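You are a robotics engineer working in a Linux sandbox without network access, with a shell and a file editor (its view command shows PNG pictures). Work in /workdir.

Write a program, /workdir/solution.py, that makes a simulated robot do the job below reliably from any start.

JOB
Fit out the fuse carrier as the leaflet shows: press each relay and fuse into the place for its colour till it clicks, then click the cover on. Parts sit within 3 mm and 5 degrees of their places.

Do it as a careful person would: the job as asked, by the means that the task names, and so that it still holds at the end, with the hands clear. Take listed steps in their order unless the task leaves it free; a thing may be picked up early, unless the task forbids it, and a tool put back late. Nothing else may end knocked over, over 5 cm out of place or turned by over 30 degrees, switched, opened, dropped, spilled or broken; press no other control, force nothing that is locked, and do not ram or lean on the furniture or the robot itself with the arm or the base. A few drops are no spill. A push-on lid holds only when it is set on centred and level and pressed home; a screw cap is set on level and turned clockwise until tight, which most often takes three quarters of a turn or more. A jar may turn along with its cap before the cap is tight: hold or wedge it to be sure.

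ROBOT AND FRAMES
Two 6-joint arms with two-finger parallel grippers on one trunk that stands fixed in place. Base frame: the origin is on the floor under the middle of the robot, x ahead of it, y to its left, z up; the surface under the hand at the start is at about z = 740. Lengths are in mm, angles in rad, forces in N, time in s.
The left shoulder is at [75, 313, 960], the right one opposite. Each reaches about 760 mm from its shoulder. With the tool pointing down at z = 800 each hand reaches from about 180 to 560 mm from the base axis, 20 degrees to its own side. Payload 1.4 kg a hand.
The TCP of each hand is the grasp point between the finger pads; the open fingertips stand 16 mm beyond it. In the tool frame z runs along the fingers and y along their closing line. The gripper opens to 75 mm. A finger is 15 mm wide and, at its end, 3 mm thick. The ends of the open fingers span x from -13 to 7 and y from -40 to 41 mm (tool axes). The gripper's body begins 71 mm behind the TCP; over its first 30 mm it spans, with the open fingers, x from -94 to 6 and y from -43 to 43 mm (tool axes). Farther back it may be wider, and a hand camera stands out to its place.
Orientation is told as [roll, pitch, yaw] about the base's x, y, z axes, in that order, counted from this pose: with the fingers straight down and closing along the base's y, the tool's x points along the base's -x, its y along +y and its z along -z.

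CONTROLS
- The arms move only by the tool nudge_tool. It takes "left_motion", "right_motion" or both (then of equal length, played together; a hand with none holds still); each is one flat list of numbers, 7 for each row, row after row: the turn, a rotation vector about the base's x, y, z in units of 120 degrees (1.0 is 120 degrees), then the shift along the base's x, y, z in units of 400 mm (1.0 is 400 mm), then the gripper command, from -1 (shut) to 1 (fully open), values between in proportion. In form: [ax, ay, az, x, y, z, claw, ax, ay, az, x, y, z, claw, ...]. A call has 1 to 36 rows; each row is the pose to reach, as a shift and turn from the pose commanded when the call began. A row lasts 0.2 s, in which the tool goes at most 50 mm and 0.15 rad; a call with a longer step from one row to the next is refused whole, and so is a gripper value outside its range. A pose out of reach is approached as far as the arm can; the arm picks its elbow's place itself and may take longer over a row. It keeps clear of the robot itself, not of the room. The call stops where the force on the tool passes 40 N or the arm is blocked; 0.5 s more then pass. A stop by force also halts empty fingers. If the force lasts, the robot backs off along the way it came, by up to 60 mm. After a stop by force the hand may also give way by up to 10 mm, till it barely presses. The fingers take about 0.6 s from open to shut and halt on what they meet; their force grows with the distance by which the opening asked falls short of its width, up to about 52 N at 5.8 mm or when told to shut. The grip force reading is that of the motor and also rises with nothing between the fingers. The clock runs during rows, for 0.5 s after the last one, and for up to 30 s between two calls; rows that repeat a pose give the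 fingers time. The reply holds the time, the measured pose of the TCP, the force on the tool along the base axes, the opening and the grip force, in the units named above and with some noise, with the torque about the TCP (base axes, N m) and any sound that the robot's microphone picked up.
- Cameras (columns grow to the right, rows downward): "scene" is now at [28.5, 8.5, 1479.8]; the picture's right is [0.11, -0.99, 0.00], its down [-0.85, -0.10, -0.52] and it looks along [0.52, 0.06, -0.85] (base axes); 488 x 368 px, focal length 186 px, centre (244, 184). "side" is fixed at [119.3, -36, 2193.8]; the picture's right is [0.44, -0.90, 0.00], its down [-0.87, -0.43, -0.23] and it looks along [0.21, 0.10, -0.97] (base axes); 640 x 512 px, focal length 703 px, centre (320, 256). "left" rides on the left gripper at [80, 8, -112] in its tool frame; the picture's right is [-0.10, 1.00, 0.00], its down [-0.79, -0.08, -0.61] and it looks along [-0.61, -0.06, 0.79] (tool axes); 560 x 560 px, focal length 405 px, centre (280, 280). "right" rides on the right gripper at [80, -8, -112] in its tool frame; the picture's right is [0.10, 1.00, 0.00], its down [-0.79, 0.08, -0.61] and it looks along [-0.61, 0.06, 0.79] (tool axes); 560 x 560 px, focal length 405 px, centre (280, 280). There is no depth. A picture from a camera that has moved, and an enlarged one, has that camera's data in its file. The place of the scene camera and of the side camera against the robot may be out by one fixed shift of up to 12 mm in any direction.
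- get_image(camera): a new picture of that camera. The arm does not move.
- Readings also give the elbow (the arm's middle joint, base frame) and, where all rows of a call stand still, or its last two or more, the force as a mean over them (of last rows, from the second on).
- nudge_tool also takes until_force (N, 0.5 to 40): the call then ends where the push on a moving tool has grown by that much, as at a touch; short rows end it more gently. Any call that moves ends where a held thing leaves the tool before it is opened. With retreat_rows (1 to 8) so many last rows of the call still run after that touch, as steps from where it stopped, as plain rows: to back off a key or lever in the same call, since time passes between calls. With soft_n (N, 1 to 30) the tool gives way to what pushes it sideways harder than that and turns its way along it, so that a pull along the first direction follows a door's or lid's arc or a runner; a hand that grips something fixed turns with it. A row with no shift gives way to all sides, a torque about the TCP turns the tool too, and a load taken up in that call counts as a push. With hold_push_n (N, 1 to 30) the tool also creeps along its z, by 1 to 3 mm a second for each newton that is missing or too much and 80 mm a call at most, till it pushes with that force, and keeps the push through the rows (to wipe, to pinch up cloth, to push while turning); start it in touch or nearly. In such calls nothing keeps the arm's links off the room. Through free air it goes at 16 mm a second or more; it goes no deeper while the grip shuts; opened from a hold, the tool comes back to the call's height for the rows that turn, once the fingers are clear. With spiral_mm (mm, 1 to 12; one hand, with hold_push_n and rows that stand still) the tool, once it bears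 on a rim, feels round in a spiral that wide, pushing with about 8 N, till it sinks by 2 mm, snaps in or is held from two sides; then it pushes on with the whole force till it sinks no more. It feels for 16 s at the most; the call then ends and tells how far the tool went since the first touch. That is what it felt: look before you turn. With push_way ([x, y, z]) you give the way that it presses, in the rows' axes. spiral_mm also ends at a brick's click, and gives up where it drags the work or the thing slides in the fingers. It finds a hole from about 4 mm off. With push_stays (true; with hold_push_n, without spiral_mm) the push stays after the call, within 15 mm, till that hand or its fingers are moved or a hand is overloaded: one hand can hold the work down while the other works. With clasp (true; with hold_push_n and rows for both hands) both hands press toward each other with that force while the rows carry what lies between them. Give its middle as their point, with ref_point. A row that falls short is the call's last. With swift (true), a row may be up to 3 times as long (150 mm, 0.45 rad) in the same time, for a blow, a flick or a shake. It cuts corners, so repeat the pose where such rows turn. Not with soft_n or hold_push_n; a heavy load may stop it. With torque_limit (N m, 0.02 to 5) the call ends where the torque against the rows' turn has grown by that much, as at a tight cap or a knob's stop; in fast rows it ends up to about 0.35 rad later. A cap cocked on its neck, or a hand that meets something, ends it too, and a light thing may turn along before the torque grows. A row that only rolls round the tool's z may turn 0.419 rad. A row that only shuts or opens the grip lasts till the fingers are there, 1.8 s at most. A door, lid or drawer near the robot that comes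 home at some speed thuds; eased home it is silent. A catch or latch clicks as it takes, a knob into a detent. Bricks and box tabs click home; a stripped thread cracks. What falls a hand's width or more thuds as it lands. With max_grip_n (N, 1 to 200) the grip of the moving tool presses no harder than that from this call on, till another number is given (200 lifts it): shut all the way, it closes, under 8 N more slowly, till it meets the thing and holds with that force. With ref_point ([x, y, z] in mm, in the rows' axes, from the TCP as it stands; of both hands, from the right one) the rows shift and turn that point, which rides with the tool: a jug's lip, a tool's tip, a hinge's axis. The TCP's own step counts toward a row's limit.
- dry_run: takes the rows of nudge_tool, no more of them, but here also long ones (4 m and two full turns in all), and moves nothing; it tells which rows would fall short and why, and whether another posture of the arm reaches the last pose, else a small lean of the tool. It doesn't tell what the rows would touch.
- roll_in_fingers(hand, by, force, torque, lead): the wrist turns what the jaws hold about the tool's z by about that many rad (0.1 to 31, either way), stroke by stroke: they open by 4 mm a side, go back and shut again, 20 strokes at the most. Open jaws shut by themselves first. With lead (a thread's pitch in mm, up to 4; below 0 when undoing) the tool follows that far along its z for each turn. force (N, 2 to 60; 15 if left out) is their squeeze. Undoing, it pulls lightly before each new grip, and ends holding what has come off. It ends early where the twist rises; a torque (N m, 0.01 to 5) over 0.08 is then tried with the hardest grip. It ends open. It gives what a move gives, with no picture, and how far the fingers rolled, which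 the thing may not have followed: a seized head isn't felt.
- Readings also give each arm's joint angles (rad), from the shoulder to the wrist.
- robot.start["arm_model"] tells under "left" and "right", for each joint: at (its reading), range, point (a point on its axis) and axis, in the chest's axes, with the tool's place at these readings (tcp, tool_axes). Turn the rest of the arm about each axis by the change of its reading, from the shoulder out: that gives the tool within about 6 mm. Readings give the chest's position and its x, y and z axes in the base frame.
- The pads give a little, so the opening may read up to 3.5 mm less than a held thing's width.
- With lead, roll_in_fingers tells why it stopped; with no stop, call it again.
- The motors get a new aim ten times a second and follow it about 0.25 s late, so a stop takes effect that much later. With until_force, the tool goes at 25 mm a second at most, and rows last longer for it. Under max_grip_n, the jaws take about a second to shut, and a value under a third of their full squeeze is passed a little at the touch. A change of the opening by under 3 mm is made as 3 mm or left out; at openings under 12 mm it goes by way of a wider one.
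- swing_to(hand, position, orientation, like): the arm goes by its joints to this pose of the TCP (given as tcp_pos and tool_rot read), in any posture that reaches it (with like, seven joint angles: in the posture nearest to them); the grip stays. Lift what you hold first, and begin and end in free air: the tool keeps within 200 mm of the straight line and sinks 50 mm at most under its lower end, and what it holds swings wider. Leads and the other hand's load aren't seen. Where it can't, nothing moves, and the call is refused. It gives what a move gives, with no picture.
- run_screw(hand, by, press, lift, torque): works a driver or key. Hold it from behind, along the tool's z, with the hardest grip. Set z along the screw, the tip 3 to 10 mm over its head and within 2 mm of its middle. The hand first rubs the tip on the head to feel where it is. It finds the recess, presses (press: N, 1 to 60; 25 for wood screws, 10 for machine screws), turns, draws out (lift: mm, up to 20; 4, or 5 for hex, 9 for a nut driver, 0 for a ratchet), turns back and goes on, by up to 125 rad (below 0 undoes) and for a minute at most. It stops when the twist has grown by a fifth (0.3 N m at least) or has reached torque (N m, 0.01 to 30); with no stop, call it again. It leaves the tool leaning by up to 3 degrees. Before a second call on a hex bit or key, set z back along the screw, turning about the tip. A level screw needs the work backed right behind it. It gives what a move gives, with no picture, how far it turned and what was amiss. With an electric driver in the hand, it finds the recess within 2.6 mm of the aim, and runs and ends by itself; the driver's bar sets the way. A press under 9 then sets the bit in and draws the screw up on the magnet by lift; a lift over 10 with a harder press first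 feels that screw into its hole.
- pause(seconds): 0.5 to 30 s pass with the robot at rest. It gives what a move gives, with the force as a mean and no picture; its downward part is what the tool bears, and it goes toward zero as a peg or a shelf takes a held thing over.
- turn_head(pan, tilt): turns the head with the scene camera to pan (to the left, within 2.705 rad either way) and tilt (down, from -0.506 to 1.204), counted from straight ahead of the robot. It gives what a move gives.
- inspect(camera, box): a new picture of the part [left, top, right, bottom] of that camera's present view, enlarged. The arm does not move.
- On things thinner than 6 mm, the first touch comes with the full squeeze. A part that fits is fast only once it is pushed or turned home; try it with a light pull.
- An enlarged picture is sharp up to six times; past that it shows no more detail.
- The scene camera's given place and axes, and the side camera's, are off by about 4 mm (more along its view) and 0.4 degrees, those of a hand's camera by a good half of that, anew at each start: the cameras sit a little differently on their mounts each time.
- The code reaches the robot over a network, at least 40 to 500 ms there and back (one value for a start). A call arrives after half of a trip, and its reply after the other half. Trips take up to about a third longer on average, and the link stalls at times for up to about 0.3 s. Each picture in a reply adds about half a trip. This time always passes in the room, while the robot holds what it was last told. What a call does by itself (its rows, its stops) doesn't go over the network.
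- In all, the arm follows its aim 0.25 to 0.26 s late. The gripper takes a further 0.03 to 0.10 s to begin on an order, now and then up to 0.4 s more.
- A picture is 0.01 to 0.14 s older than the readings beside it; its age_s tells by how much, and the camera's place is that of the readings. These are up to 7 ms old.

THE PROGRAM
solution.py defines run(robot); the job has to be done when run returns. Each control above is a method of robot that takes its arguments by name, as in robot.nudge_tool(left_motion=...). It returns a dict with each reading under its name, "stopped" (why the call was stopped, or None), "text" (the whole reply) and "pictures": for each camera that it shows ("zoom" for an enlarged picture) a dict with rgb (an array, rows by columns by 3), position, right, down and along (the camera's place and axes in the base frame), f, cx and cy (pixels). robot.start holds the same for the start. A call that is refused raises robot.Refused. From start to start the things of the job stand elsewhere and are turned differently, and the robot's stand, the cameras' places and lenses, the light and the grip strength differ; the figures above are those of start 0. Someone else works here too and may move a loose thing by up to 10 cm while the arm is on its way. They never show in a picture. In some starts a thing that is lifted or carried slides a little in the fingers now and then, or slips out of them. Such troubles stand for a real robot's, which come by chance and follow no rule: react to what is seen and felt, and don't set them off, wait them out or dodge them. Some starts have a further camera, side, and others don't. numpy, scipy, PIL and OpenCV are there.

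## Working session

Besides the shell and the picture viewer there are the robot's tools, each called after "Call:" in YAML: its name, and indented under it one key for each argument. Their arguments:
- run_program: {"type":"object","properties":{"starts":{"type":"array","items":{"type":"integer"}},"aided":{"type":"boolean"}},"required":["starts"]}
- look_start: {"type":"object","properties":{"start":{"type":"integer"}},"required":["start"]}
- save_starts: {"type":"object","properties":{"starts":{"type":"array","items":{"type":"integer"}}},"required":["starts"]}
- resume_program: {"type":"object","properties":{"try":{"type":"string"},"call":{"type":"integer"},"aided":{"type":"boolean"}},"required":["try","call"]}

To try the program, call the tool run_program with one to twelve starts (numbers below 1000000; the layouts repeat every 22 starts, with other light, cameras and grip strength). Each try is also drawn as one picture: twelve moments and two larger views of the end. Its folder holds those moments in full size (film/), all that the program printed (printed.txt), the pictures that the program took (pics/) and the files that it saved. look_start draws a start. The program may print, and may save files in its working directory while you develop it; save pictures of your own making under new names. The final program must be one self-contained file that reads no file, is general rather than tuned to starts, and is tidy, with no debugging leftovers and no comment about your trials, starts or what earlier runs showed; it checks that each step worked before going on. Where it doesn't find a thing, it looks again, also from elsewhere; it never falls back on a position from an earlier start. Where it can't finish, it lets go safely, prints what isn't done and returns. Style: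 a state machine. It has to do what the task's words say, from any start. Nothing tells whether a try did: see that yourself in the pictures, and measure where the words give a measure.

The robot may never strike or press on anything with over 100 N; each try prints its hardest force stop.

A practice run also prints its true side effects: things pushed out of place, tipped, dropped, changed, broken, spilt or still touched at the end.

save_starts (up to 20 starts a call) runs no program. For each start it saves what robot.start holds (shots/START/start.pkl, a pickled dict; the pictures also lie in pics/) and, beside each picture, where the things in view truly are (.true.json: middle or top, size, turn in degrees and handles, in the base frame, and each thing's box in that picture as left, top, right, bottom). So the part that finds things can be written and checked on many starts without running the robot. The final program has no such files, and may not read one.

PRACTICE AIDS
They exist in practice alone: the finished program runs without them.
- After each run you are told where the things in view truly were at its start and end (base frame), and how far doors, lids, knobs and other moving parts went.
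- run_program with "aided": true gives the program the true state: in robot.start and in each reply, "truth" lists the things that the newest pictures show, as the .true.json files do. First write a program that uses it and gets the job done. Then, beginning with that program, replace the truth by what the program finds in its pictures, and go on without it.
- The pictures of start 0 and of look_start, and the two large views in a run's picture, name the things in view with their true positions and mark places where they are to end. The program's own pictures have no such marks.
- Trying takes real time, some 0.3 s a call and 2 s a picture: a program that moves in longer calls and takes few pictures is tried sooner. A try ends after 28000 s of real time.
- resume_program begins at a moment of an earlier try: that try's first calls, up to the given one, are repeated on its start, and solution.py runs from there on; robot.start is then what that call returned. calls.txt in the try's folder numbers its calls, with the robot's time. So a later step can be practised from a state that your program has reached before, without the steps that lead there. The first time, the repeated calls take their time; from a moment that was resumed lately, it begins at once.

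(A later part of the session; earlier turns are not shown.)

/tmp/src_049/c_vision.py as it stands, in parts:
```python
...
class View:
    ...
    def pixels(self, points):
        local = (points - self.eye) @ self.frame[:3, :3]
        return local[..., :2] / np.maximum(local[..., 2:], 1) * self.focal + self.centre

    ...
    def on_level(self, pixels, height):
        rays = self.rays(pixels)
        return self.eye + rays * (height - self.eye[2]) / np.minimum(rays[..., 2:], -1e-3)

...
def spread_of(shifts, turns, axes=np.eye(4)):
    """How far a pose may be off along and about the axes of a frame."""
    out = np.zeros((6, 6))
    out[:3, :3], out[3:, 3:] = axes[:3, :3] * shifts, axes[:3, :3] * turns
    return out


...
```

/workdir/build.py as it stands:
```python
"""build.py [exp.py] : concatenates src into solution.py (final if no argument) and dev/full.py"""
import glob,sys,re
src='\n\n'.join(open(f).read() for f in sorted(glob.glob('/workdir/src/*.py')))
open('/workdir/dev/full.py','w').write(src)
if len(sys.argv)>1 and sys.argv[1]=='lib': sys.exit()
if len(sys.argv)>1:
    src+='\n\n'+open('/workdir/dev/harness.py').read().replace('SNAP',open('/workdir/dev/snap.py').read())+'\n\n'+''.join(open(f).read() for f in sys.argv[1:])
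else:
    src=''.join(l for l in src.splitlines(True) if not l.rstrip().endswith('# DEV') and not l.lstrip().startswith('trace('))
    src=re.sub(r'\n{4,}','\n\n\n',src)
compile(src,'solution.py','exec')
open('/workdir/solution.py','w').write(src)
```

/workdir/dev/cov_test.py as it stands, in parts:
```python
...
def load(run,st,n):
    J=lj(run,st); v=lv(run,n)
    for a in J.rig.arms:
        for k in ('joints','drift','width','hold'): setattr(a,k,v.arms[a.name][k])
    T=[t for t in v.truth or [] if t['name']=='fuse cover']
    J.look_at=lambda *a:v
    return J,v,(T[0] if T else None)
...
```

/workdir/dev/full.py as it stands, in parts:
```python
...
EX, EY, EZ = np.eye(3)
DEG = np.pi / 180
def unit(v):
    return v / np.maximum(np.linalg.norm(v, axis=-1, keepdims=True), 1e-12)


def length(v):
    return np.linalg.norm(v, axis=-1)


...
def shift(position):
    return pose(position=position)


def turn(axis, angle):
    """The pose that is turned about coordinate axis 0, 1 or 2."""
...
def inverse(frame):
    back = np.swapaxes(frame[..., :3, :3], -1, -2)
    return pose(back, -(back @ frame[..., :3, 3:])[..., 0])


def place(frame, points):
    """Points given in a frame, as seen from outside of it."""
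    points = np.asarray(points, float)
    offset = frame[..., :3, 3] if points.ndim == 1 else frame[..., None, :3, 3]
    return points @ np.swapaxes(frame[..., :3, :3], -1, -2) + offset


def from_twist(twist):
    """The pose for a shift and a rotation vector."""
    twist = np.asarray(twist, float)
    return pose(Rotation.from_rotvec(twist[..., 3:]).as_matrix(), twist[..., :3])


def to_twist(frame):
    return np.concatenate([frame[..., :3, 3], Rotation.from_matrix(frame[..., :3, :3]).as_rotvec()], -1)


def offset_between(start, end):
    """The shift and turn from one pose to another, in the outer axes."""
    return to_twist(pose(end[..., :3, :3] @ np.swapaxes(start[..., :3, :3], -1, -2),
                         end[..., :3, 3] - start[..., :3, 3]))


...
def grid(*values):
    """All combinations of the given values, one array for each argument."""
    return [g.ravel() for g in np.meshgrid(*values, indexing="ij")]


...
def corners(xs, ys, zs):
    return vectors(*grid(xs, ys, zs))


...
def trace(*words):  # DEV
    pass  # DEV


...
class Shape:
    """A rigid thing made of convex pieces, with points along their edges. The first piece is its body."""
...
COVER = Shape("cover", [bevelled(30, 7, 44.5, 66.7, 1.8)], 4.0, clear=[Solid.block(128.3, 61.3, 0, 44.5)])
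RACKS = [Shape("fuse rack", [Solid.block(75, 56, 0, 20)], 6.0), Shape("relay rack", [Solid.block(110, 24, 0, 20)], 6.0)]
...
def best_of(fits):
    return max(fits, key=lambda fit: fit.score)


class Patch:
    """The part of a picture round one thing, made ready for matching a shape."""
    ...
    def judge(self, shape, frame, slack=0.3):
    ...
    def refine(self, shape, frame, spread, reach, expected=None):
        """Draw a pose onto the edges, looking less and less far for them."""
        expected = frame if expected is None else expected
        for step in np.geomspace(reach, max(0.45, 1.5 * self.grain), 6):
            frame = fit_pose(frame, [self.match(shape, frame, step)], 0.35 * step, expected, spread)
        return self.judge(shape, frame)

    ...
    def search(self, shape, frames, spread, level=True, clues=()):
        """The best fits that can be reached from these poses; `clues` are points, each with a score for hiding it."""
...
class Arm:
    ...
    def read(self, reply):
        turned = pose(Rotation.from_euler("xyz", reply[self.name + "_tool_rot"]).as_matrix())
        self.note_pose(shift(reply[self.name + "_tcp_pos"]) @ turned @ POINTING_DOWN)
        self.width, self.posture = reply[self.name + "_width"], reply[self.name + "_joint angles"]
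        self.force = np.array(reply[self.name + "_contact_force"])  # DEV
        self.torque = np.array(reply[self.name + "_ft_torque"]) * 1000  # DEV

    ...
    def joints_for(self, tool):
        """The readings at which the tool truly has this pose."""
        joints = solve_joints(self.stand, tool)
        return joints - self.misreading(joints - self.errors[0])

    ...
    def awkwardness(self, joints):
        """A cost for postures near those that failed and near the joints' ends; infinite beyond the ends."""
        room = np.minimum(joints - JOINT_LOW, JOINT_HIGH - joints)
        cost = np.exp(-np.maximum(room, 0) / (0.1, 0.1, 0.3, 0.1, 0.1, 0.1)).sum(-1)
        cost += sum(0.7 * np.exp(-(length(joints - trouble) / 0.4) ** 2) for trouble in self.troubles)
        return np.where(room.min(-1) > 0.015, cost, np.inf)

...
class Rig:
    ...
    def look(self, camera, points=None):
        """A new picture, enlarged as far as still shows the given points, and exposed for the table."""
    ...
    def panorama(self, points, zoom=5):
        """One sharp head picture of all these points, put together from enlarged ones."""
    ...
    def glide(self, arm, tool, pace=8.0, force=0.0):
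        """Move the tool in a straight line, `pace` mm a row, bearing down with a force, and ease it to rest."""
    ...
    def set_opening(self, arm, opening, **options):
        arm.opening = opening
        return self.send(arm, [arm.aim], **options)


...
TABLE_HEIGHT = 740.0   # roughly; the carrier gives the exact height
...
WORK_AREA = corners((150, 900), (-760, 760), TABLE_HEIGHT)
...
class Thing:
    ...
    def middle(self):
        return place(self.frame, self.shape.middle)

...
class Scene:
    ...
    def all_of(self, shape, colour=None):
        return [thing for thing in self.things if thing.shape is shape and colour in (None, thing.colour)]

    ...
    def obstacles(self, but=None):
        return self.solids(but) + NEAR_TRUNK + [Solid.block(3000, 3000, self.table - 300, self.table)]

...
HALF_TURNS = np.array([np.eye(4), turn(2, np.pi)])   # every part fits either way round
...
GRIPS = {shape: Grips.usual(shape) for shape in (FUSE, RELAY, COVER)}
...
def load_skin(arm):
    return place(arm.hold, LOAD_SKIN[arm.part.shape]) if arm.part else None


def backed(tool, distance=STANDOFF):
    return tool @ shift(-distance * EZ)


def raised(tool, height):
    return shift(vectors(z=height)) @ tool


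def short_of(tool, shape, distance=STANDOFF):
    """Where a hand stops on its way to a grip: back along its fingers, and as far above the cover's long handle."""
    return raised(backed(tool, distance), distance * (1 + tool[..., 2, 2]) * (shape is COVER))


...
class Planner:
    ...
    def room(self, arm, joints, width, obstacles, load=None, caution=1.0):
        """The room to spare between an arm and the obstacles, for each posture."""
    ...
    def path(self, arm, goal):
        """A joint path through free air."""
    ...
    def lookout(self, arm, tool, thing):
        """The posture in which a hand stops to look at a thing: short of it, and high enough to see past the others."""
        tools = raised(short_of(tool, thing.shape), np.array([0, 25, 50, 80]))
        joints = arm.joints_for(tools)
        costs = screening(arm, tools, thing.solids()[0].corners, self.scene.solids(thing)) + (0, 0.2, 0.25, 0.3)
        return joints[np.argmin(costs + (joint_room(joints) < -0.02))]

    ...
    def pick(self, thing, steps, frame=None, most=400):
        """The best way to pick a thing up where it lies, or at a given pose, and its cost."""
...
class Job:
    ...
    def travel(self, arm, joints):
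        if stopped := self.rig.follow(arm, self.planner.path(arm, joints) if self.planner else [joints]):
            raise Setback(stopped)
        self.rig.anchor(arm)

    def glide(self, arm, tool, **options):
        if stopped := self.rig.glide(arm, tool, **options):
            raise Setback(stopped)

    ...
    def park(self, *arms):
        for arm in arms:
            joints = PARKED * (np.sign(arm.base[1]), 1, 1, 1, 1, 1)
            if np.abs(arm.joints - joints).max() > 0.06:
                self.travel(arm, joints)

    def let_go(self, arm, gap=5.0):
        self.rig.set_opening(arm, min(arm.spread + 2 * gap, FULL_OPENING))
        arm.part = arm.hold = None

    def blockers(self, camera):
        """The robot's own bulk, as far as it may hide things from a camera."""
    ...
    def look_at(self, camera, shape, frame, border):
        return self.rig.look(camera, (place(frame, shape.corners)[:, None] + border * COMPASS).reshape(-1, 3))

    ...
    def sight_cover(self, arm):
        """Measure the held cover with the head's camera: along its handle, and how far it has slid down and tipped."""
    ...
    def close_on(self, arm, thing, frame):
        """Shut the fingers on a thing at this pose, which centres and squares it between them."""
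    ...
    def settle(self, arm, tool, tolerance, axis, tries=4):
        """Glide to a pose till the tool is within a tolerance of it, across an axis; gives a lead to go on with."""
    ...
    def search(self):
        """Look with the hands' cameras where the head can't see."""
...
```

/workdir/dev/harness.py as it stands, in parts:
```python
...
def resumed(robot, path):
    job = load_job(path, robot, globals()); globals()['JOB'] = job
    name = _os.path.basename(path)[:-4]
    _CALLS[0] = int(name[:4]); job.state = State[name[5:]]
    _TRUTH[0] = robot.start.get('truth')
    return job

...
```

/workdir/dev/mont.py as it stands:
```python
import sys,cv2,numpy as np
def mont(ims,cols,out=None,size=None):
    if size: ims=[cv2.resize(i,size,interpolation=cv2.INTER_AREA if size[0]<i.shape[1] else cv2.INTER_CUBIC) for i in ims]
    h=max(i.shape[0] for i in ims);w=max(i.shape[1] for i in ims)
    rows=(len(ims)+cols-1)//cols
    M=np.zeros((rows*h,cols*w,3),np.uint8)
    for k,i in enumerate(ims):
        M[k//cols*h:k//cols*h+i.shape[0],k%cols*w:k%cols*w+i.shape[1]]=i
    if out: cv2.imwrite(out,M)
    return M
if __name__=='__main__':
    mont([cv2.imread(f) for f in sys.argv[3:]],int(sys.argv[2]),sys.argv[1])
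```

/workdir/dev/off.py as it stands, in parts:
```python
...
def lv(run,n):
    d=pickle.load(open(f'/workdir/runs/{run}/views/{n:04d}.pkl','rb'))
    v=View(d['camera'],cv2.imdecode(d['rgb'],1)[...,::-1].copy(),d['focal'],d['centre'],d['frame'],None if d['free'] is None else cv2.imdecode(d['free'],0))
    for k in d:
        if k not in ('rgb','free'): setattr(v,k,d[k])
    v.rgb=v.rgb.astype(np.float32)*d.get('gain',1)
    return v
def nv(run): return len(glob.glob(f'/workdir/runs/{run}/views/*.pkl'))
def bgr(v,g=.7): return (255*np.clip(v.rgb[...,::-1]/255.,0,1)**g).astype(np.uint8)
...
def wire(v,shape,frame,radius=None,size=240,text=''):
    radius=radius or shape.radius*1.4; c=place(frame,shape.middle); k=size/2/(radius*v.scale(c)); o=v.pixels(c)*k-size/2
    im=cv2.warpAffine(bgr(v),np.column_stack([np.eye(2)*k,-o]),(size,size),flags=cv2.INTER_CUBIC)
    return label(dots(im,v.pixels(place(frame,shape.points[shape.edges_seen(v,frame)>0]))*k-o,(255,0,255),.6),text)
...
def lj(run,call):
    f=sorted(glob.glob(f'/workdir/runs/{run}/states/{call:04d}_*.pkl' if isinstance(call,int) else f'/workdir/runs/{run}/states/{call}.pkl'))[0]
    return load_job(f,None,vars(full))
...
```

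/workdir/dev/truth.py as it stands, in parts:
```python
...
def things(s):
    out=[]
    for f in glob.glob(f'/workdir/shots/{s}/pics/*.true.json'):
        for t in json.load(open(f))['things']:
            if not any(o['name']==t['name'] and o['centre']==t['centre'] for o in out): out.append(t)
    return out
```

```bash
cd /workdir; cat > dev/covtruth.py <<'E'
def true_cover(view, truth):
    t = next(t for t in truth if t['name'] == 'fuse cover')
    c, yaw, tilt = np.array(t['centre'], float), t['yaw'] * DEG, t.get('tilt', 0) * DEG
    H = Shape('handle', [COVER.body], 2.0)
    patch = Patch(replace(view, rgb=view.rgb * 1.3), c + 22 * EZ, 70, 'dark', [])
    frames = [shift(c) @ from_twist(np.r_[0, 0, 0, np.cos(a) * tilt, np.sin(a) * tilt, 0]) @ turn(2, yaw) @ shift(-33.4 * EZ)
              for a in np.arange(0, 360, 10) * DEG]
    def cost(f):
        z = place(f, corners((-128.5, 128.5), (-61.5, 61.5), (0, 67)))[:, 2]
        return patch.judge(H, f, 1.0).score + 0.5 * patch.judge(COVER, f, 1.5).score - 3 * abs(np.ptp(z) - np.ptp(t['foot_top_z']))
    return max(frames, key=cost)
E
cat > dev/covdrop.py <<'E'
def drop_once(job, rnd):
    arm, sc = job.holder, job.scene
    for _ in range(200):
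        k = rnd.choice([0.25, 0.6, 1.0])
        off = shift((k * rnd.uniform(-130, 130), k * rnd.uniform(-90, 60), rnd.uniform(36, 70))) @ turn(2, k * rnd.uniform(-35, 35) * DEG) @ HALF_TURNS[rnd.integers(2)]
        q = arm.joints_for(sc.carrier @ off @ inverse(arm.hold))
        if np.isfinite(arm.awkwardness(q)) and job.planner.room(arm, q, arm.width, sc.obstacles(), load_skin(arm)) > 2: break
    job.travel(arm, q)
    job.let_go(arm, 8)
    job.rig.glide(arm, raised(backed(arm.tool, 20), 30))
    job.park(*job.rig.arms)
    trace('DROPPED', off[:3, 3], [t for t in _TRUTH[0] if t['name'] == 'fuse cover'])

def run(robot):
    job = resumed(robot, PATH); sc, rig = job.scene, job.rig
    rnd = np.random.default_rng(SEED)
    try:
        for k in range(COUNT):
            drop_once(job, rnd)
            pano = rig.panorama(np.vstack([WORK_AREA, (950, 0, TABLE_HEIGHT + 270)]), zoom=4)
            view = rig.look('scene', place(sc.carrier, corners((-260, 260), (-170, 150), 0)))
            frame = true_cover(view, _TRUTH[0])
            trace('DATA head', pano.n, view.n, [t for t in _TRUTH[0] if t['name'] == 'fuse cover'])
            thing = Thing(COVER, 'dark', frame); sc.things.append(thing)
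            reach = job.planner.pick(thing, {a: 3.0 * (GRIPS[COVER].width > 50) for a in rig.arms})[0]
            if reach is None:
                trace('no reach'); _pk.dump((pano.n, view.n, [], frame), open(f'drop{k}.pkl', 'wb')); break
            arm, tool = reach.arm, frame @ reach.grip
            arm.opening = reach.opening
            hands = []
            for up in (25, 0):
                job.travel(arm, job.planner.lookout(arm, shift(unit(view.eye - thing.middle) * up) @ tool, thing))
                hands.append(job.look_at(arm.name, COVER, frame, 22).n)
            _pk.dump((pano.n, view.n, hands, frame), open(f'drop{k}.pkl', 'wb'))
            rig.set_opening(arm, min(reach.opening + 16, 75))
            job.settle(arm, short_of(tool, COVER, 20), 1.5, tool[:3, 2])
            job.glide(arm, tool)
            job.close_on(arm, thing, frame)
            sc.things.remove(thing)
            job.glide(arm, raised(arm.tool, 70))
            job.sight_cover(arm)
    except Exception:
        trace('CRASH', _tb.format_exc()); raise
E
cat > dev/cfg.py <<'E'
PATH, SEED, COUNT = '/workdir/runs/045_start120/states/0871_SET_IN.pkl', 1, 10
E
ls runs/045_start120/states | tail -5; python build.py dev/covtruth.py dev/covdrop.py dev/cfg.py
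```

```text
0984_SET_IN.pkl
0995_PRESS.pkl
0998_CHECK.pkl
1001_CHOOSE.pkl
1001_FINISH.pkl
```

Call:
resume_program:
  try: "045_start120"
  call: 871
  aided: true

```text
start 120: the program crashed; ended at 1228 s after 39 calls; force stops 1, the hardest at 40 N; side effects: fuse cover is still touched; picture: runs/054_start120/film.png
truly, at the start (base frame, mm): blade fuse middle [389.0, 332.0, 744.0], turned -157.0 degrees; blade fuse middle [382.0, 94.0, 744.0], turned -68.0 degrees; blade fuse middle [556.0, 465.0, 744.0], turned -96.0 degrees; blade fuse middle [305.0, 311.0, 744.0], turned -91.0 degrees; blade fuse middle [438.0, -9.0, 744.0], turned 107.0 degrees; blade fuse middle [453.0, 114.0, 744.0], turned 139.0 degrees; blade fuse middle [466.0, 204.0, 744.0], turned -170.0 degrees; blade fuse middle [570.0, 224.0, 750.0], turned 88.0 degrees; relay middle [484.0, 58.0, 754.0], turned -94.0 degrees; relay middle [358.0, -90.0, 752.0], turned -169.0 degrees; relay middle [366.0, -223.0, 752.0], turned 149.0 degrees; relay middle [475.0, -406.0, 752.0], turned 148.0 degrees; fuse cover middle [764.0, -322.0, 773.0], turned 20.0 degrees; fuse rack middle [551.0, 337.0, 750.0], turned -92.0 degrees; relay rack middle [501.0, -232.0, 750.0], turned -92.0 degrees
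truly, at the end (base frame, mm): blade fuse middle [546.0, 165.0, 785.0], turned -91.0 degrees; blade fuse middle [545.0, 137.0, 785.0], turned -91.0 degrees; blade fuse middle [544.0, 109.0, 785.0], turned 89.0 degrees; blade fuse middle [543.0, 81.0, 785.0], turned 89.0 degrees; blade fuse middle [543.0, 53.0, 785.0], turned -92.0 degrees; blade fuse middle [542.0, 25.0, 785.0], turned 88.0 degrees; blade fuse middle [542.0, -3.0, 785.0], turned -92.0 degrees; blade fuse middle [541.0, -31.0, 785.0], turned 88.0 degrees; relay middle [598.0, 149.0, 789.0], turned -91.0 degrees; relay middle [597.0, 93.0, 789.0], turned 88.0 degrees; relay middle [595.0, 38.0, 789.0], turned 89.0 degrees; relay middle [594.0, -18.0, 789.0], turned 88.0 degrees; fuse cover middle [498.0, -76.0, 814.0], turned 87.0 degrees; relay rack middle [502.0, -232.0, 750.0], turned -92.0 degrees; leaflet middle [872.0, 24.0, 873.0], turned -91.0 degrees; fuse rack middle [551.0, 337.0, 750.0], turned -92.0 degrees
Traceback (most recent call last):
  File "solution.py", line 2823, in run
    drop_once(job, rnd)
    ~~~~~~~~~^^^^^^^^^^
  File "solution.py", line 2812, in drop_once
    job.travel(arm, q)
    ~~~~~~~~~~^^^^^^^^
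  File "solution.py", line 2093, in travel
    raise Setback(stopped)
<run_path>.Setback: stopped in row 13 (right hand): the force on the tool passed its limit at 40 N (the readings are from after the stop); the commanded pose is now the measured one
```

```bash
cd /workdir; cut -c1-250 runs/054_start120/log.txt | head -30; dev/lg 045_start120 871 1001 | grep -E "STATE|SETBACK|TEXT|head sees" | cut -c1-150 | head -40; cat > /tmp/v1.py <<'E'
import sys; sys.path.insert(0,"/workdir/dev")
from off import *
run=sys.argv[1]
ims=[]
for f in sorted(glob.glob(f'/workdir/runs/{run}/drop*.pkl')):
    p,h,hs,frame=pickle.load(open(f,'rb'))
    ims.append(wire(lv(run,h),COVER,frame,radius=170,size=400,text=h))
    for n in hs: ims.append(wire(lv(run,n),COVER,frame,radius=100,size=400,text=n))
ims.append(bgr(lv(run,nv(run))))
mont(ims,4,'/tmp/a.png',(400,400))
E
python /tmp/v1.py 054_start120
```

```text
c871 v0 857s   path left 2 -2.87
c875 v0 862s   path left 1 -11.50
c877 v0 865s DROPPED [ 70.27 -41.03 68.25] [{'name': 'fuse cover', 'centre': [472.0, -7.0, 800.0], 'size': [257.0, 123.0, 67.0], 'yaw': 88.0, 'tilt': 31, 'foot_top_z': [740.0, 860.0]}]
c894 v3 872s DATA head 2 3 [{'name': 'fuse cover', 'centre': [472.0, -7.0, 800.0], 'size': [257.0, 123.0, 67.0], 'yaw': 88.0, 'tilt': 31, 'foot_top_z': [740.0, 860.0]}]
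c894 v3 872s   path right 1 -11.50
c897 v4 876s   path right 1 -4.00
c902 v5 879s   settle [-2.25 -0.11 -1.89]
c903 v5 879s   settle [-1.03 1.56 -0.71]
c904 v5 880s   settle [-1.51 -0.98 -0.86]
c905 v5 881s   settle [0.38 0.63 0.96]
c909 v6 889s   head sees cover 0.63 0.28 [ 0.27 23.34 -0. 0.3 -0.14 -0.24] [ 49.63 -79.43 59.61 0.03 -0.84 3.02]
c909 v6 889s   path right 3 -0.21
c910 v6 895s   stopped right stopped in row 13 (right hand): the force on the tool passed its limit at 40 N (the readings are from after the stop); the commanded pose is now the measured one
c910 v6 895s CRASH Traceback (most recent call last):
  File "solution.py", line 2823, in run
    drop_once(job, rnd)
    ~~~~~~~~~^^^^^^^^^^
  File "solution.py", line 2812, in drop_once
    job.travel(arm, q)
    ~~~~~~~~~~^^^^^^^^
  File "solution.py", line 2093, in travel
    raise Setback(stopped)
<run_path>.Setback: stopped in row 13 (right hand): the force on the tool passed its limit at 40 N (the readings are from after the stop); the commanded pose is now the measured one

c871 v189 923s STATE SET_IN cover t=1187
c877 v192 930s   head sees cover 0.83 0.49 [-6.12 0.42 4.86 0.12 0.86 0.5 ] [-0.87 -7.47 18.49 -0.01 -0.03 -3.14]
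c885 v195 942s   head sees cover 0.82 0.49 [ 1.45 -0.24 1.98 -0.61 0.25 -0.16] [ 0.23 -3.77 12.18 0.01 0.02 3.14]
c893 v198 953s   head sees cover 0.82 0.49 [-0.44 -0.43 1.82 0.11 0.19 -0.18] [-0.22 -3.83 12.45 0.01 0.02 3.14]
c901 v201 964s   head sees cover 0.80 0.48 [ 1.88 -0.16 2.94 -0.32 0.18 0.24] [ 0.06 -1.89 13.24 0.01 0.02 3.14]
c908 v204 974s   head sees cover 0.79 0.48 [ 1.95 -0.51 2.98 0.09 0.4 0.06] [ 0.2 -3.81 15.5 0.01 0.02 3.14]
c916 v207 986s   head sees cover 0.77 0.48 [ 4.68 0.4 -0.64 0.22 -0.06 -0.02] [-0.55 0.93 8.39 0. 0.02 3.14]
c921 v207 994s STATE PUT_DOWN cover t=1251
c927 v207 1002s STATE CHECK cover t=1261
c930 v208 1005s STATE CHOOSE cover t=1267
c946 v210 1012s STATE APPROACH cover t=1267
c949 v211 1017s STATE GRASP cover t=1276
c953 v211 1021s STATE DECIDE cover t=1285
c954 v212 1022s STATE SET_IN cover t=1285
c955 v212 1023s SETBACK stopped in row 5 (right hand): the held thing left the tool; the commanded pose is now the measured one
c955 v212 1023s STATE RECOVER cover t=1287
c956 v212 1024s STATE CHECK cover t=1288
c959 v213 1027s STATE CHOOSE cover t=1294
c975 v215 1035s STATE APPROACH cover t=1294
c978 v216 1039s STATE GRASP cover t=1304
c983 v216 1045s STATE DECIDE cover t=1313
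c984 v217 1045s STATE SET_IN cover t=1313
c990 v220 1052s   head sees cover 0.88 0.32 [-1.41 0.39 -2.38 -0.46 -1.1 0.08] [ 1.72 -3.94 11.52 0.03 0.02 -3.14]
c995 v220 1061s STATE PRESS cover t=1330
c996 v220 1066s   TEXT heard: snap
c998 v220 1068s STATE CHECK cover t=1339
c1001 v221 1071s STATE CHOOSE cover t=1346
c1001 v221 1071s STATE FINISH cover t=1346
```

View /tmp/a.png

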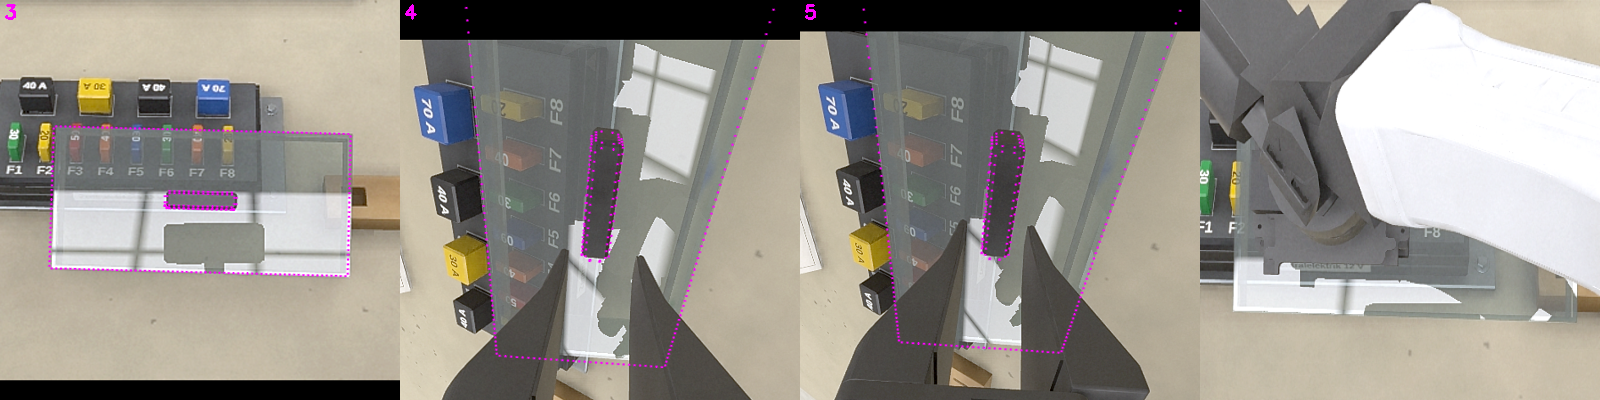

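```bash
cd /workdir; python - <<'E'
s=open('dev/covdrop.py').read()
s=s.replace("for _ in range(200):","for _ in range(3000):")
s=s.replace("> 2: break\n","> 4: break\n    else: raise RuntimeError('no pose')\n")
s=s.replace("            job.sight_cover(arm)\n","")
s=s.replace("rnd.uniform(36, 70)","rnd.uniform(45, 75)")
s=s.replace("raised(arm.tool, 70)","raised(arm.tool, 100)")
open('dev/covdrop.py','w').write(s)
E
cat > dev/cfg.py <<'E'
PATH, SEED, COUNT = '/workdir/runs/045_start120/states/0871_SET_IN.pkl', 2, 12
E
python build.py dev/covtruth.py dev/covdrop.py dev/cfg.py
```

```text
(no output)
```

Call:
resume_program:
  try: "045_start120"
  call: 871
  aided: true

```text
start 120: the program ran to its end; ended at 1305 s after 125 calls; force stops 0; side effects: none; picture: runs/055_start120/film.png
truly, at the start (base frame, mm): blade fuse middle [389.0, 332.0, 744.0], turned -157.0 degrees; blade fuse middle [382.0, 94.0, 744.0], turned -68.0 degrees; blade fuse middle [556.0, 465.0, 744.0], turned -96.0 degrees; blade fuse middle [305.0, 311.0, 744.0], turned -91.0 degrees; blade fuse middle [438.0, -9.0, 744.0], turned 107.0 degrees; blade fuse middle [453.0, 114.0, 744.0], turned 139.0 degrees; blade fuse middle [466.0, 204.0, 744.0], turned -170.0 degrees; blade fuse middle [570.0, 224.0, 750.0], turned 88.0 degrees; relay middle [484.0, 58.0, 754.0], turned -94.0 degrees; relay middle [358.0, -90.0, 752.0], turned -169.0 degrees; relay middle [366.0, -223.0, 752.0], turned 149.0 degrees; relay middle [475.0, -406.0, 752.0], turned 148.0 degrees; fuse cover middle [764.0, -322.0, 773.0], turned 20.0 degrees; fuse rack middle [551.0, 337.0, 750.0], turned -92.0 degrees; relay rack middle [501.0, -232.0, 750.0], turned -92.0 degrees
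truly, at the end (base frame, mm): blade fuse middle [546.0, 165.0, 785.0], turned -92.0 degrees; blade fuse middle [545.0, 137.0, 785.0], turned -92.0 degrees; blade fuse middle [544.0, 109.0, 785.0], turned 89.0 degrees; blade fuse middle [543.0, 81.0, 785.0], turned 88.0 degrees; blade fuse middle [543.0, 53.0, 785.0], turned -92.0 degrees; blade fuse middle [542.0, 25.0, 785.0], turned 88.0 degrees; blade fuse middle [542.0, -3.0, 785.0], turned -92.0 degrees; blade fuse middle [541.0, -31.0, 785.0], turned 89.0 degrees; relay middle [598.0, 149.0, 789.0], turned -91.0 degrees; relay middle [597.0, 93.0, 789.0], turned 88.0 degrees; relay middle [595.0, 38.0, 789.0], turned 89.0 degrees; relay middle [594.0, -18.0, 789.0], turned 88.0 degrees; fuse cover middle [322.0, 55.0, 774.0], turned -93.0 degrees
```

```bash
cd /workdir; grep -E "DATA|TEXT|stopped|no reach" runs/055_start120/log.txt | cut -c1-200; python /tmp/v1.py 055_start120
```

```text
c894 v3 15s DATA head 2 3 [{'name': 'fuse cover', 'centre': [488.0, 144.0, 800.0], 'size': [257.0, 123.0, 67.0], 'yaw': 86.0, 'tilt': 31, 'foot_top_z': [740.0, 860.0]}]
c928 v8 46s DATA head 7 8 [{'name': 'fuse cover', 'centre': [461.0, 82.0, 800.0], 'size': [257.0, 123.0, 67.0], 'yaw': -104.0, 'tilt': 31, 'foot_top_z': [740.0, 860.0]}]
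c962 v13 79s DATA head 12 13 [{'name': 'fuse cover', 'centre': [483.0, 161.0, 800.0], 'size': [257.0, 123.0, 67.0], 'yaw': 87.0, 'tilt': 31, 'foot_top_z': [740.0, 860.0]}]
c996 v18 110s DATA head 17 18 [{'name': 'fuse cover', 'centre': [322.0, 55.0, 774.0], 'size': [257.0, 123.0, 67.0], 'yaw': -93.0, 'tilt': 158, 'foot_top_z': [720.0, 828.0]}]
c996 v18 110s no reach
```

```bash
cd /workdir; cat > /tmp/v2.py <<'E'
import sys,re; sys.path.insert(0,"/workdir/dev")
from off import *
import os
tot=0
for f in sorted(glob.glob('/workdir/runs/0*/log.txt')):
    run=f.split('/')[-2]; st=None; had=False
    for l in open(f):
        if 'STATE' in l:
            st=l.split()[4:6]
            if st==['SET_IN','cover']: had=True
        if 'SETBACK' in l and ('left the tool' in l or "don't hold" in l) and st and st[-1]=='cover':
            v=int(l.split()[1][1:]); out=None
            for n in range(v+1,v+6):
                try: d=pickle.load(open(f'/workdir/runs/{run}/views/{n:04d}.pkl','rb'))
                except Exception: break
                t=[t for t in (d.get('truth') or []) if t['name']=='fuse cover']
                if t: out=t[0]; break
            print(run,st,l.split()[0],out and (out['centre'],out.get('tilt')))
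    tot+=had
print(tot)
E
python /tmp/v2.py; grep -l "cover: stopped.*left the tool" runs/04[789]*/printed.txt
```

```text
030_start21 ['SET_IN', 'cover'] c887 ([704.0, -407.0, 773.0], 0)
035_start34 ['SET_IN', 'cover'] c1318 ([579.0, -349.0, 773.0], 0)
043_start110 ['PUT_DOWN', 'cover'] c1011 ([699.0, -206.0, 773.0], 0)
043_start208 ['GRASP', 'cover'] c916 ([761.0, -323.0, 773.0], 0)
045_start120 ['SET_IN', 'cover'] c955 ([386.0, -12.0, 773.0], 0)
053_start21 ['SET_IN', 'cover'] c454 ([682.0, -410.0, 773.0], 0)
58
```

```bash
cd /workdir; python - <<'E'
s=open('dev/covdrop.py').read()
a=s.index("    for _ in range(3000)"); b=s.index("    job.travel(arm, q)")
s=s[:a]+'''    kind = KINDS.pop(0)
    for _ in range(3000):
        if kind == 'seat': base = sc.carrier @ shift((rnd.uniform(-25, 25), rnd.uniform(-25, 25), 0)) @ turn(2, rnd.uniform(-8, 8) * DEG)
        if kind == 'end': base = sc.carrier @ shift((rnd.choice([-1, 1]) * rnd.uniform(50, 200), rnd.uniform(-30, 30), 0)) @ turn(2, rnd.uniform(-40, 40) * DEG)
        if kind == 'rack': base = shift(np.r_[sc.all_of(RACKS[1])[0].middle[:2] + rnd.uniform(-70, 70, 2), sc.carrier[2, 3]]) @ turn(2, rnd.uniform(0, 6.3))
        for z in np.arange(-10, 110, 10):
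            off = base @ shift(z * EZ) @ HALF_TURNS[_ % 2]
            q = arm.joints_for(off @ inverse(arm.hold))
            if not np.isfinite(arm.awkwardness(q)): continue
            if job.planner.room(arm, q, arm.width, sc.obstacles(), load_skin(arm)) > 6: break
        else: continue
        break
    else: raise RuntimeError('no pose')
'''+s[b:]
open('dev/covdrop.py','w').write(s)
E
cat > dev/cfg.py <<'E'
PATH, SEED = '/workdir/runs/045_start120/states/0871_SET_IN.pkl', 3
KINDS = ['seat', 'rack', 'end'] * 5; COUNT = len(KINDS)
E
python build.py dev/covtruth.py dev/covdrop.py dev/cfg.py
```

```text
(no output)
```

Call:
resume_program:
  try: "045_start120"
  call: 871
  aided: true

```text
start 120: the program crashed; ended at 1281 s after 102 calls; force stops 0; side effects: fuse cover is still touched; picture: runs/056_start120/film.png
truly, at the start (base frame, mm): blade fuse middle [389.0, 332.0, 744.0], turned -157.0 degrees; blade fuse middle [382.0, 94.0, 744.0], turned -68.0 degrees; blade fuse middle [556.0, 465.0, 744.0], turned -96.0 degrees; blade fuse middle [305.0, 311.0, 744.0], turned -91.0 degrees; blade fuse middle [438.0, -9.0, 744.0], turned 107.0 degrees; blade fuse middle [453.0, 114.0, 744.0], turned 139.0 degrees; blade fuse middle [466.0, 204.0, 744.0], turned -170.0 degrees; blade fuse middle [570.0, 224.0, 750.0], turned 88.0 degrees; relay middle [484.0, 58.0, 754.0], turned -94.0 degrees; relay middle [358.0, -90.0, 752.0], turned -169.0 degrees; relay middle [366.0, -223.0, 752.0], turned 149.0 degrees; relay middle [475.0, -406.0, 752.0], turned 148.0 degrees; fuse cover middle [764.0, -322.0, 773.0], turned 20.0 degrees; fuse rack middle [551.0, 337.0, 750.0], turned -92.0 degrees; relay rack middle [501.0, -232.0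, 750.0], turned -92.0 degrees
truly, at the end (base frame, mm): blade fuse middle [546.0, 165.0, 785.0], turned -91.0 degrees; blade fuse middle [545.0, 137.0, 785.0], turned -91.0 degrees; blade fuse middle [544.0, 109.0, 785.0], turned 88.0 degrees; blade fuse middle [543.0, 81.0, 785.0], turned 88.0 degrees; blade fuse middle [543.0, 53.0, 785.0], turned -92.0 degrees; blade fuse middle [542.0, 25.0, 785.0], turned 88.0 degrees; blade fuse middle [541.0, -3.0, 785.0], turned -92.0 degrees; blade fuse middle [541.0, -31.0, 785.0], turned 89.0 degrees; relay middle [598.0, 149.0, 789.0], turned -91.0 degrees; relay middle [597.0, 93.0, 789.0], turned 88.0 degrees; relay middle [595.0, 38.0, 789.0], turned 89.0 degrees; relay middle [594.0, -18.0, 789.0], turned 88.0 degrees; fuse cover middle [533.0, -128.0, 903.0], turned 108.0 degrees; relay rack middle [500.0, -231.0, 750.0], turned -91.0 degrees; leaflet middle [872.0, 24.0, 873.0], turned -91.0 degrees
Traceback (most recent call last):
  File "solution.py", line 2831, in run
    drop_once(job, rnd)
    ~~~~~~~~~^^^^^^^^^^
  File "solution.py", line 2819, in drop_once
    else: raise RuntimeError('no pose')
          ^^^^^^^^^^^^^^^^^^^^^^^^^^^^^
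RuntimeError: no pose
```

```bash
cd /workdir; grep -E "DATA|TEXT|stopped|no reach" runs/056_start120/log.txt | cut -c1-200 | sed "s/'size.*67.0\],//"; sed -i 's/mont(ims,4,/mont(ims,6,/; s/(400,400))/(300,300))/; s/for n in hs:/for n in hs[1:]:/' /tmp/v1.py; python /tmp/v1.py 056_start120
```

```text
c894 v3 15s DATA head 2 3 [{'name': 'fuse cover', 'centre': [569.0, 58.0, 809.0],  'yaw': 88.0, 'tilt': 2, 'foot_top_z': [772.0, 847.0]}]
c928 v8 42s DATA head 7 8 [{'name': 'fuse cover', 'centre': [435.0, -254.0, 789.0],  'yaw': 8.0, 'tilt': 7, 'foot_top_z': [740.0, 838.0]}]
c962 v13 72s DATA head 12 13 [{'name': 'fuse cover', 'centre': [534.0, -127.0, 805.0],  'yaw': 108.0, 'tilt': 6, 'foot_top_z': [760.0, 851.0]}]
```

View /tmp/a.png

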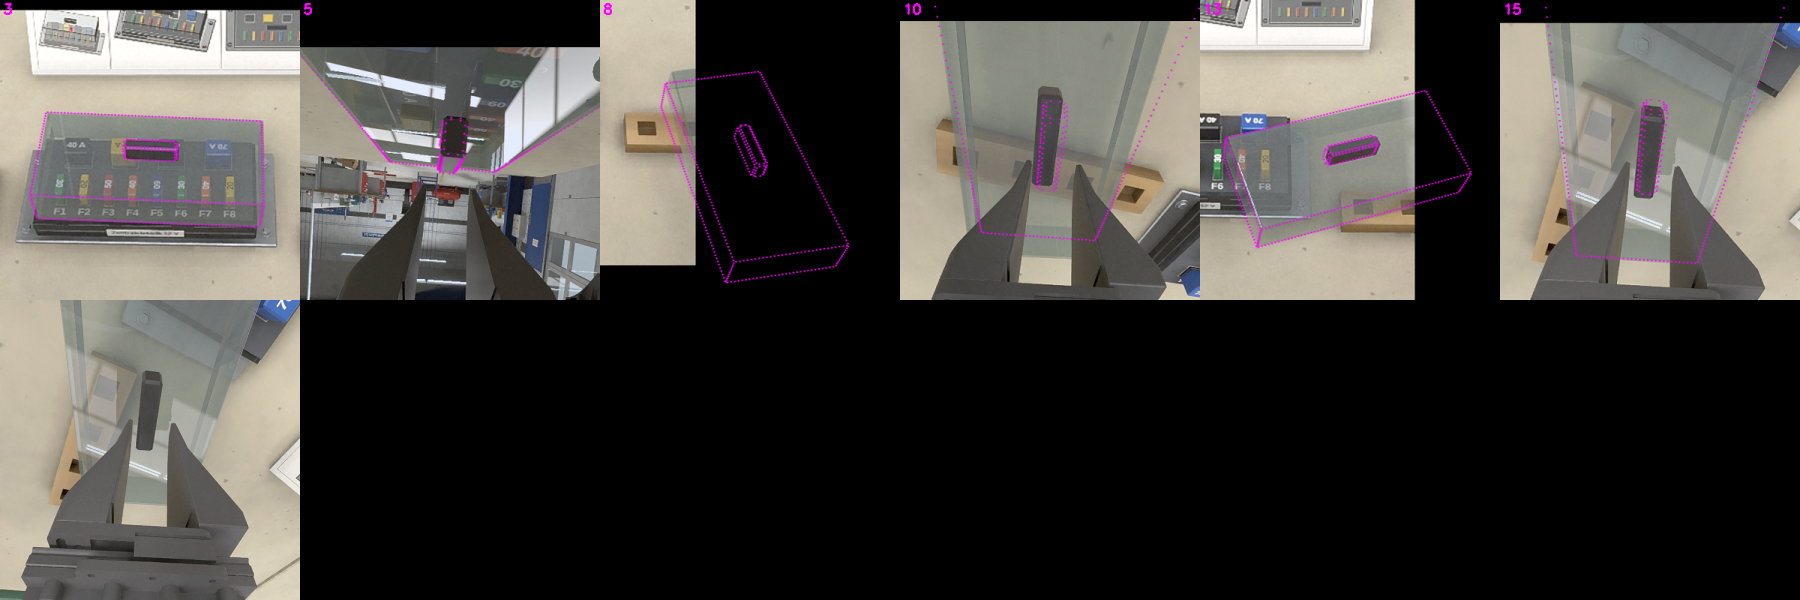

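```bash
cd /workdir; python build.py lib; cat > dev/prop_data.py <<'E'
from off import *
exec(open('/workdir/dev/covtruth.py').read())
def cases():
    out=[]
    for run in ('054_start120','055_start120','056_start120'):
        for f in sorted(glob.glob(f'/workdir/runs/{run}/drop*.pkl')):
            p,h,hs,frame=pickle.load(open(f,'rb'))
            if hs: out.append((('045_start120','0871_SET_IN'),run,p,hs))
    out.append((('053_start18','0459_SET_IN'),'053_start18',112,[108,109]))
    for st,run,p,hs in out:
        job=lj(*st); pano=lv(run,p)
        for a in job.rig.arms: a.part=a.hold=None
        yield job,run,pano,[lv(run,n) for n in hs],true_cover(pano,lv(run,hs[0]).truth)
def pose(job,v):
    for a in job.rig.arms:
        d=v.arms[a.name]; a.joints=d['joints']; a.drift=d['drift']; a.width=d['width']
    return job.blockers(v.camera)
def err(true,f):
    f=min(f@HALF_TURNS,key=lambda f:length(offset_between(true,f)[3:]))
    return np.r_[place(f,COVER.middle)-place(true,COVER.middle),to_twist(inverse(true)@f)[3:]/DEG].round(1)
E
cat > dev/prop_b.py <<'E'
from prop_data import *
def propped(sc,view,pixel,blockers):
    yaw,pitch,roll,height=grid(np.arange(0,180,6)*DEG,np.arange(-10,11,10)*DEG,np.arange(-30,31,10)*DEG,(70,85,100))
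    spots=np.array([view.on_level(pixel,sc.table+h) for h in height])
    poses=shift(spots)@turn(2,yaw)@turn(1,pitch)@turn(0,roll)@shift(-COVER.middle)
    patch=Patch(view,spots[1],1.3*COVER.radius+16,'dark',blockers)
    spread=spread_of(15,0.15)
    fit=best_of(patch.search(COVER,poses,spread))
    return patch,patch.refine(COVER,fit.frame,spread,5)
ims=[]
for job,run,pano,hands,true in cases():
    for v in [pano]+hands[-1:]:
        t=time.time()
        patch,fit=propped(job.scene,replace(v,rgb=v.rgb*1.3),v.pixels(place(true,COVER.middle)),pose(job,v))
        tf=patch.refine(COVER,true,spread_of(3,.03),3)
        print(run,v.n,v.camera,f'{fit.score:.0f} {fit.support:.2f} {fit.fill:.2f} {fit.shown:.2f}',err(true,fit.frame),f'| true {tf.score:.0f} {tf.support:.2f}',f'{time.time()-t:.1f}s')
        ims.append(wire(v,COVER,fit.frame,radius=170 if v.camera=='scene' else 100,size=300,text=v.n))
mont(ims,6,'/tmp/a.png')
E
cd dev; python prop_b.py; sed -n 1,75p ../src/c_vision.py
```

```text
054_start120 2 scene 348 0.92 0.58 1.00 [-0.7 -0.9  0.5 -0.4  1.6 -0.1] | true 348 0.92 3.6s
054_start120 5 right 114 0.49 0.34 0.48 [11.5 25.4  9.3  1.7 -1.4 -1.1] | true 163 0.80 3.5s
055_start120 2 scene 333 0.84 0.80 1.00 [-1.1 -1.3  1.2  0.4  2.7  0.1] | true 302 0.71 3.6s
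055_start120 5 left 144 0.57 0.83 0.53 [-3.9  8.  16.  -2.6  4.8  1.4] | true 160 0.76 3.6s
055_start120 7 scene 327 0.80 0.76 1.00 [-1.5 -1.   1.7 -0.5 -2.8  0.5] | true 307 0.72 3.7s
055_start120 10 left 122 0.47 0.62 0.39 [  7.5 -18.4  26.7  -6.1  -3.1   0.5] | true 161 0.77 3.6s
055_start120 12 scene 321 0.83 0.75 1.00 [-0.7 -1.7  1.4  0.5  1.9  0.7] | true 305 0.76 3.7s
055_start120 15 left 150 0.60 0.84 0.50 [-7.8  3.2 19.2 -7.   2.3  1.3] | true 162 0.77 3.5s
056_start120 2 scene 345 0.80 0.86 1.00 [-0.9 -2.1  0.3  0.1  0.2  0.3] | true 345 0.80 3.9s
056_start120 5 right 0 0.00 0.72 0.00 [-8345.9 40435.    804.3    28.1    16.8    16.4] | true 173 0.84 4.0s
056_start120 7 scene 291 0.71 0.91 1.00 [-1.9 -1.  -1.1 -3.3 -0.4  0.1] | true 216 0.45 3.8s
056_start120 10 right 100 0.66 0.28 0.47 [ 37.8 -13.6  -4.2  14.2   0.3  -0. ] | true 94 0.47 3.5s
056_start120 12 scene 314 0.75 0.87 1.00 [-2.  -2.5  1.6  0.7 -1.  -0.8] | true 315 0.75 3.6s
056_start120 15 right 125 0.51 0.15 0.39 [ -4.4 -50.9  -2.7 -24.1  -7.3  -4.9] | true 164 0.76 3.4s
053_start18 112 scene 351 0.75 0.90 1.00 [-16.7   1.8  15.4   8.8   0.2  -0. ] | true 198 0.27 3.6s
053_start18 109 right 119 0.58 0.87 0.38 [ -9.   -3.6   2.8   2.3 -13.6  17.3] | true 107 0.44 3.6s
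# ---------------------------------------------------------------- pictures

@dataclass
class View:
    """A picture with its camera's data. The frame is the camera's calibrated pose."""
    camera: str
    rgb: np.ndarray
    focal: float
    centre: np.ndarray
    frame: np.ndarray
    free: np.ndarray = None   # 1 where the robot doesn't block the picture

    @property
    def eye(self):
        return self.frame[:3, 3]

    @property
    def size(self):
        return np.array(self.rgb.shape[1::-1])

    def pixels(self, points):
        local = (points - self.eye) @ self.frame[:3, :3]
        return local[..., :2] / np.maximum(local[..., 2:], 1) * self.focal + self.centre

    def rays(self, pixels):
        flat = (np.asarray(pixels) - self.centre) / self.focal
        return unit(vectors(flat[..., 0], flat[..., 1], 1) @ self.frame[:3, :3].T)

    def on_level(self, pixels, height):
        rays = self.rays(pixels)
        return self.eye + rays * (height - self.eye[2]) / np.minimum(rays[..., 2:], -1e-3)

    def scale(self, point):
        """Pixels to the mm at a point."""
        return self.focal / max((point - self.eye) @ self.frame[:3, 2], 1)

    def around(self, point, radius, scale):
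        """The part of the picture within a radius of a point, at no more than this many pixels to the mm."""
        factor = min(scale / self.scale(point), 2.0)
        side = 2 * int(radius * self.scale(point) * factor) + 1
        corner = self.pixels(point) * factor - side // 2
        warp = np.column_stack([np.eye(2) * factor, -corner])
        free = np.ones(self.rgb.shape[:2], np.uint8) if self.free is None else self.free
        rgb = cv2.warpAffine(blur(self.rgb, max(0.5 / factor, 0.5)), warp, (side, side),
                             borderMode=cv2.BORDER_REPLICATE)
        return View(self.camera, rgb, self.focal * factor, self.centre * factor - corner, self.frame,
                    cv2.warpAffine(free, warp, (side, side), flags=cv2.INTER_NEAREST))

    def outline(self, solids):
        """A mask of where the bodies lie in the picture."""
        mask = np.zeros(self.rgb.shape[:2], np.uint8)
        for solid in solids:
            points = solid.corners[(solid.corners - self.eye) @ self.frame[:3, 2] > 5]
            if len(points) > 2:
                hull = cv2.convexHull(np.round(np.clip(self.pixels(points), -2e4, 2e4) * 16).astype(np.int32))
                cv2.fillConvexPoly(mask, hull, 1, cv2.LINE_8, 4)
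        return mask

    def shows(self, pixels):
        inside = ((pixels > 1) & (pixels < self.size - 2)).all(-1)
        return inside if self.free is None else inside & (sample(self.free, pixels) > 0)


def sample(image, pixels):
    """An image's values between its pixels."""
    count = int(np.prod(pixels.shape[:-1]))
    spots = np.zeros((count // 512 + 1, 512, 2), np.float32)
    spots.reshape(-1, 2)[:count] = np.clip(pixels.reshape(-1, 2), -9, 9000)
    values = cv2.remap(image, spots, None, cv2.INTER_LINEAR, borderMode=cv2.BORDER_REPLICATE)
    return values.reshape((-1,) + image.shape[2:])[:count].reshape(pixels.shape[:-1] + image.shape[2:])


def blur(image, sigma):
    return cv2.GaussianBlur(image.astype(np.float32), (0, 0), sigma)
```

```bash
cd /workdir/dev; cat > /tmp/v3.py <<'E'
import sys; sys.path.insert(0,"/workdir/dev")
src=open('/workdir/dev/prop_b.py').read().split('ims=[]')[0]; exec(src)
job,run,pano,hands,true=list(cases())[-1]
v=pano
patch,fit=propped(job.scene,replace(v,rgb=v.rgb*1.3),v.pixels(place(true,COVER.middle)),pose(job,v))
print(true,fit.frame)
mont([wire(v,COVER,true,radius=170,size=700),wire(v,COVER,fit.frame,radius=170,size=700)],2,'/tmp/a.png')
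E
python /tmp/v3.py
```

```text
[[ -0.02  -1.    -0.07 516.33]
 [  1.    -0.02   0.   -11.  ]
 [ -0.    -0.07   1.   775.68]
 [  0.     0.     0.     1.  ]] [[ -0.02  -1.     0.08 491.13]
 [  1.    -0.02   0.01  -9.49]
 [ -0.     0.08   1.   791.1 ]
 [  0.     0.     0.     1.  ]]
```

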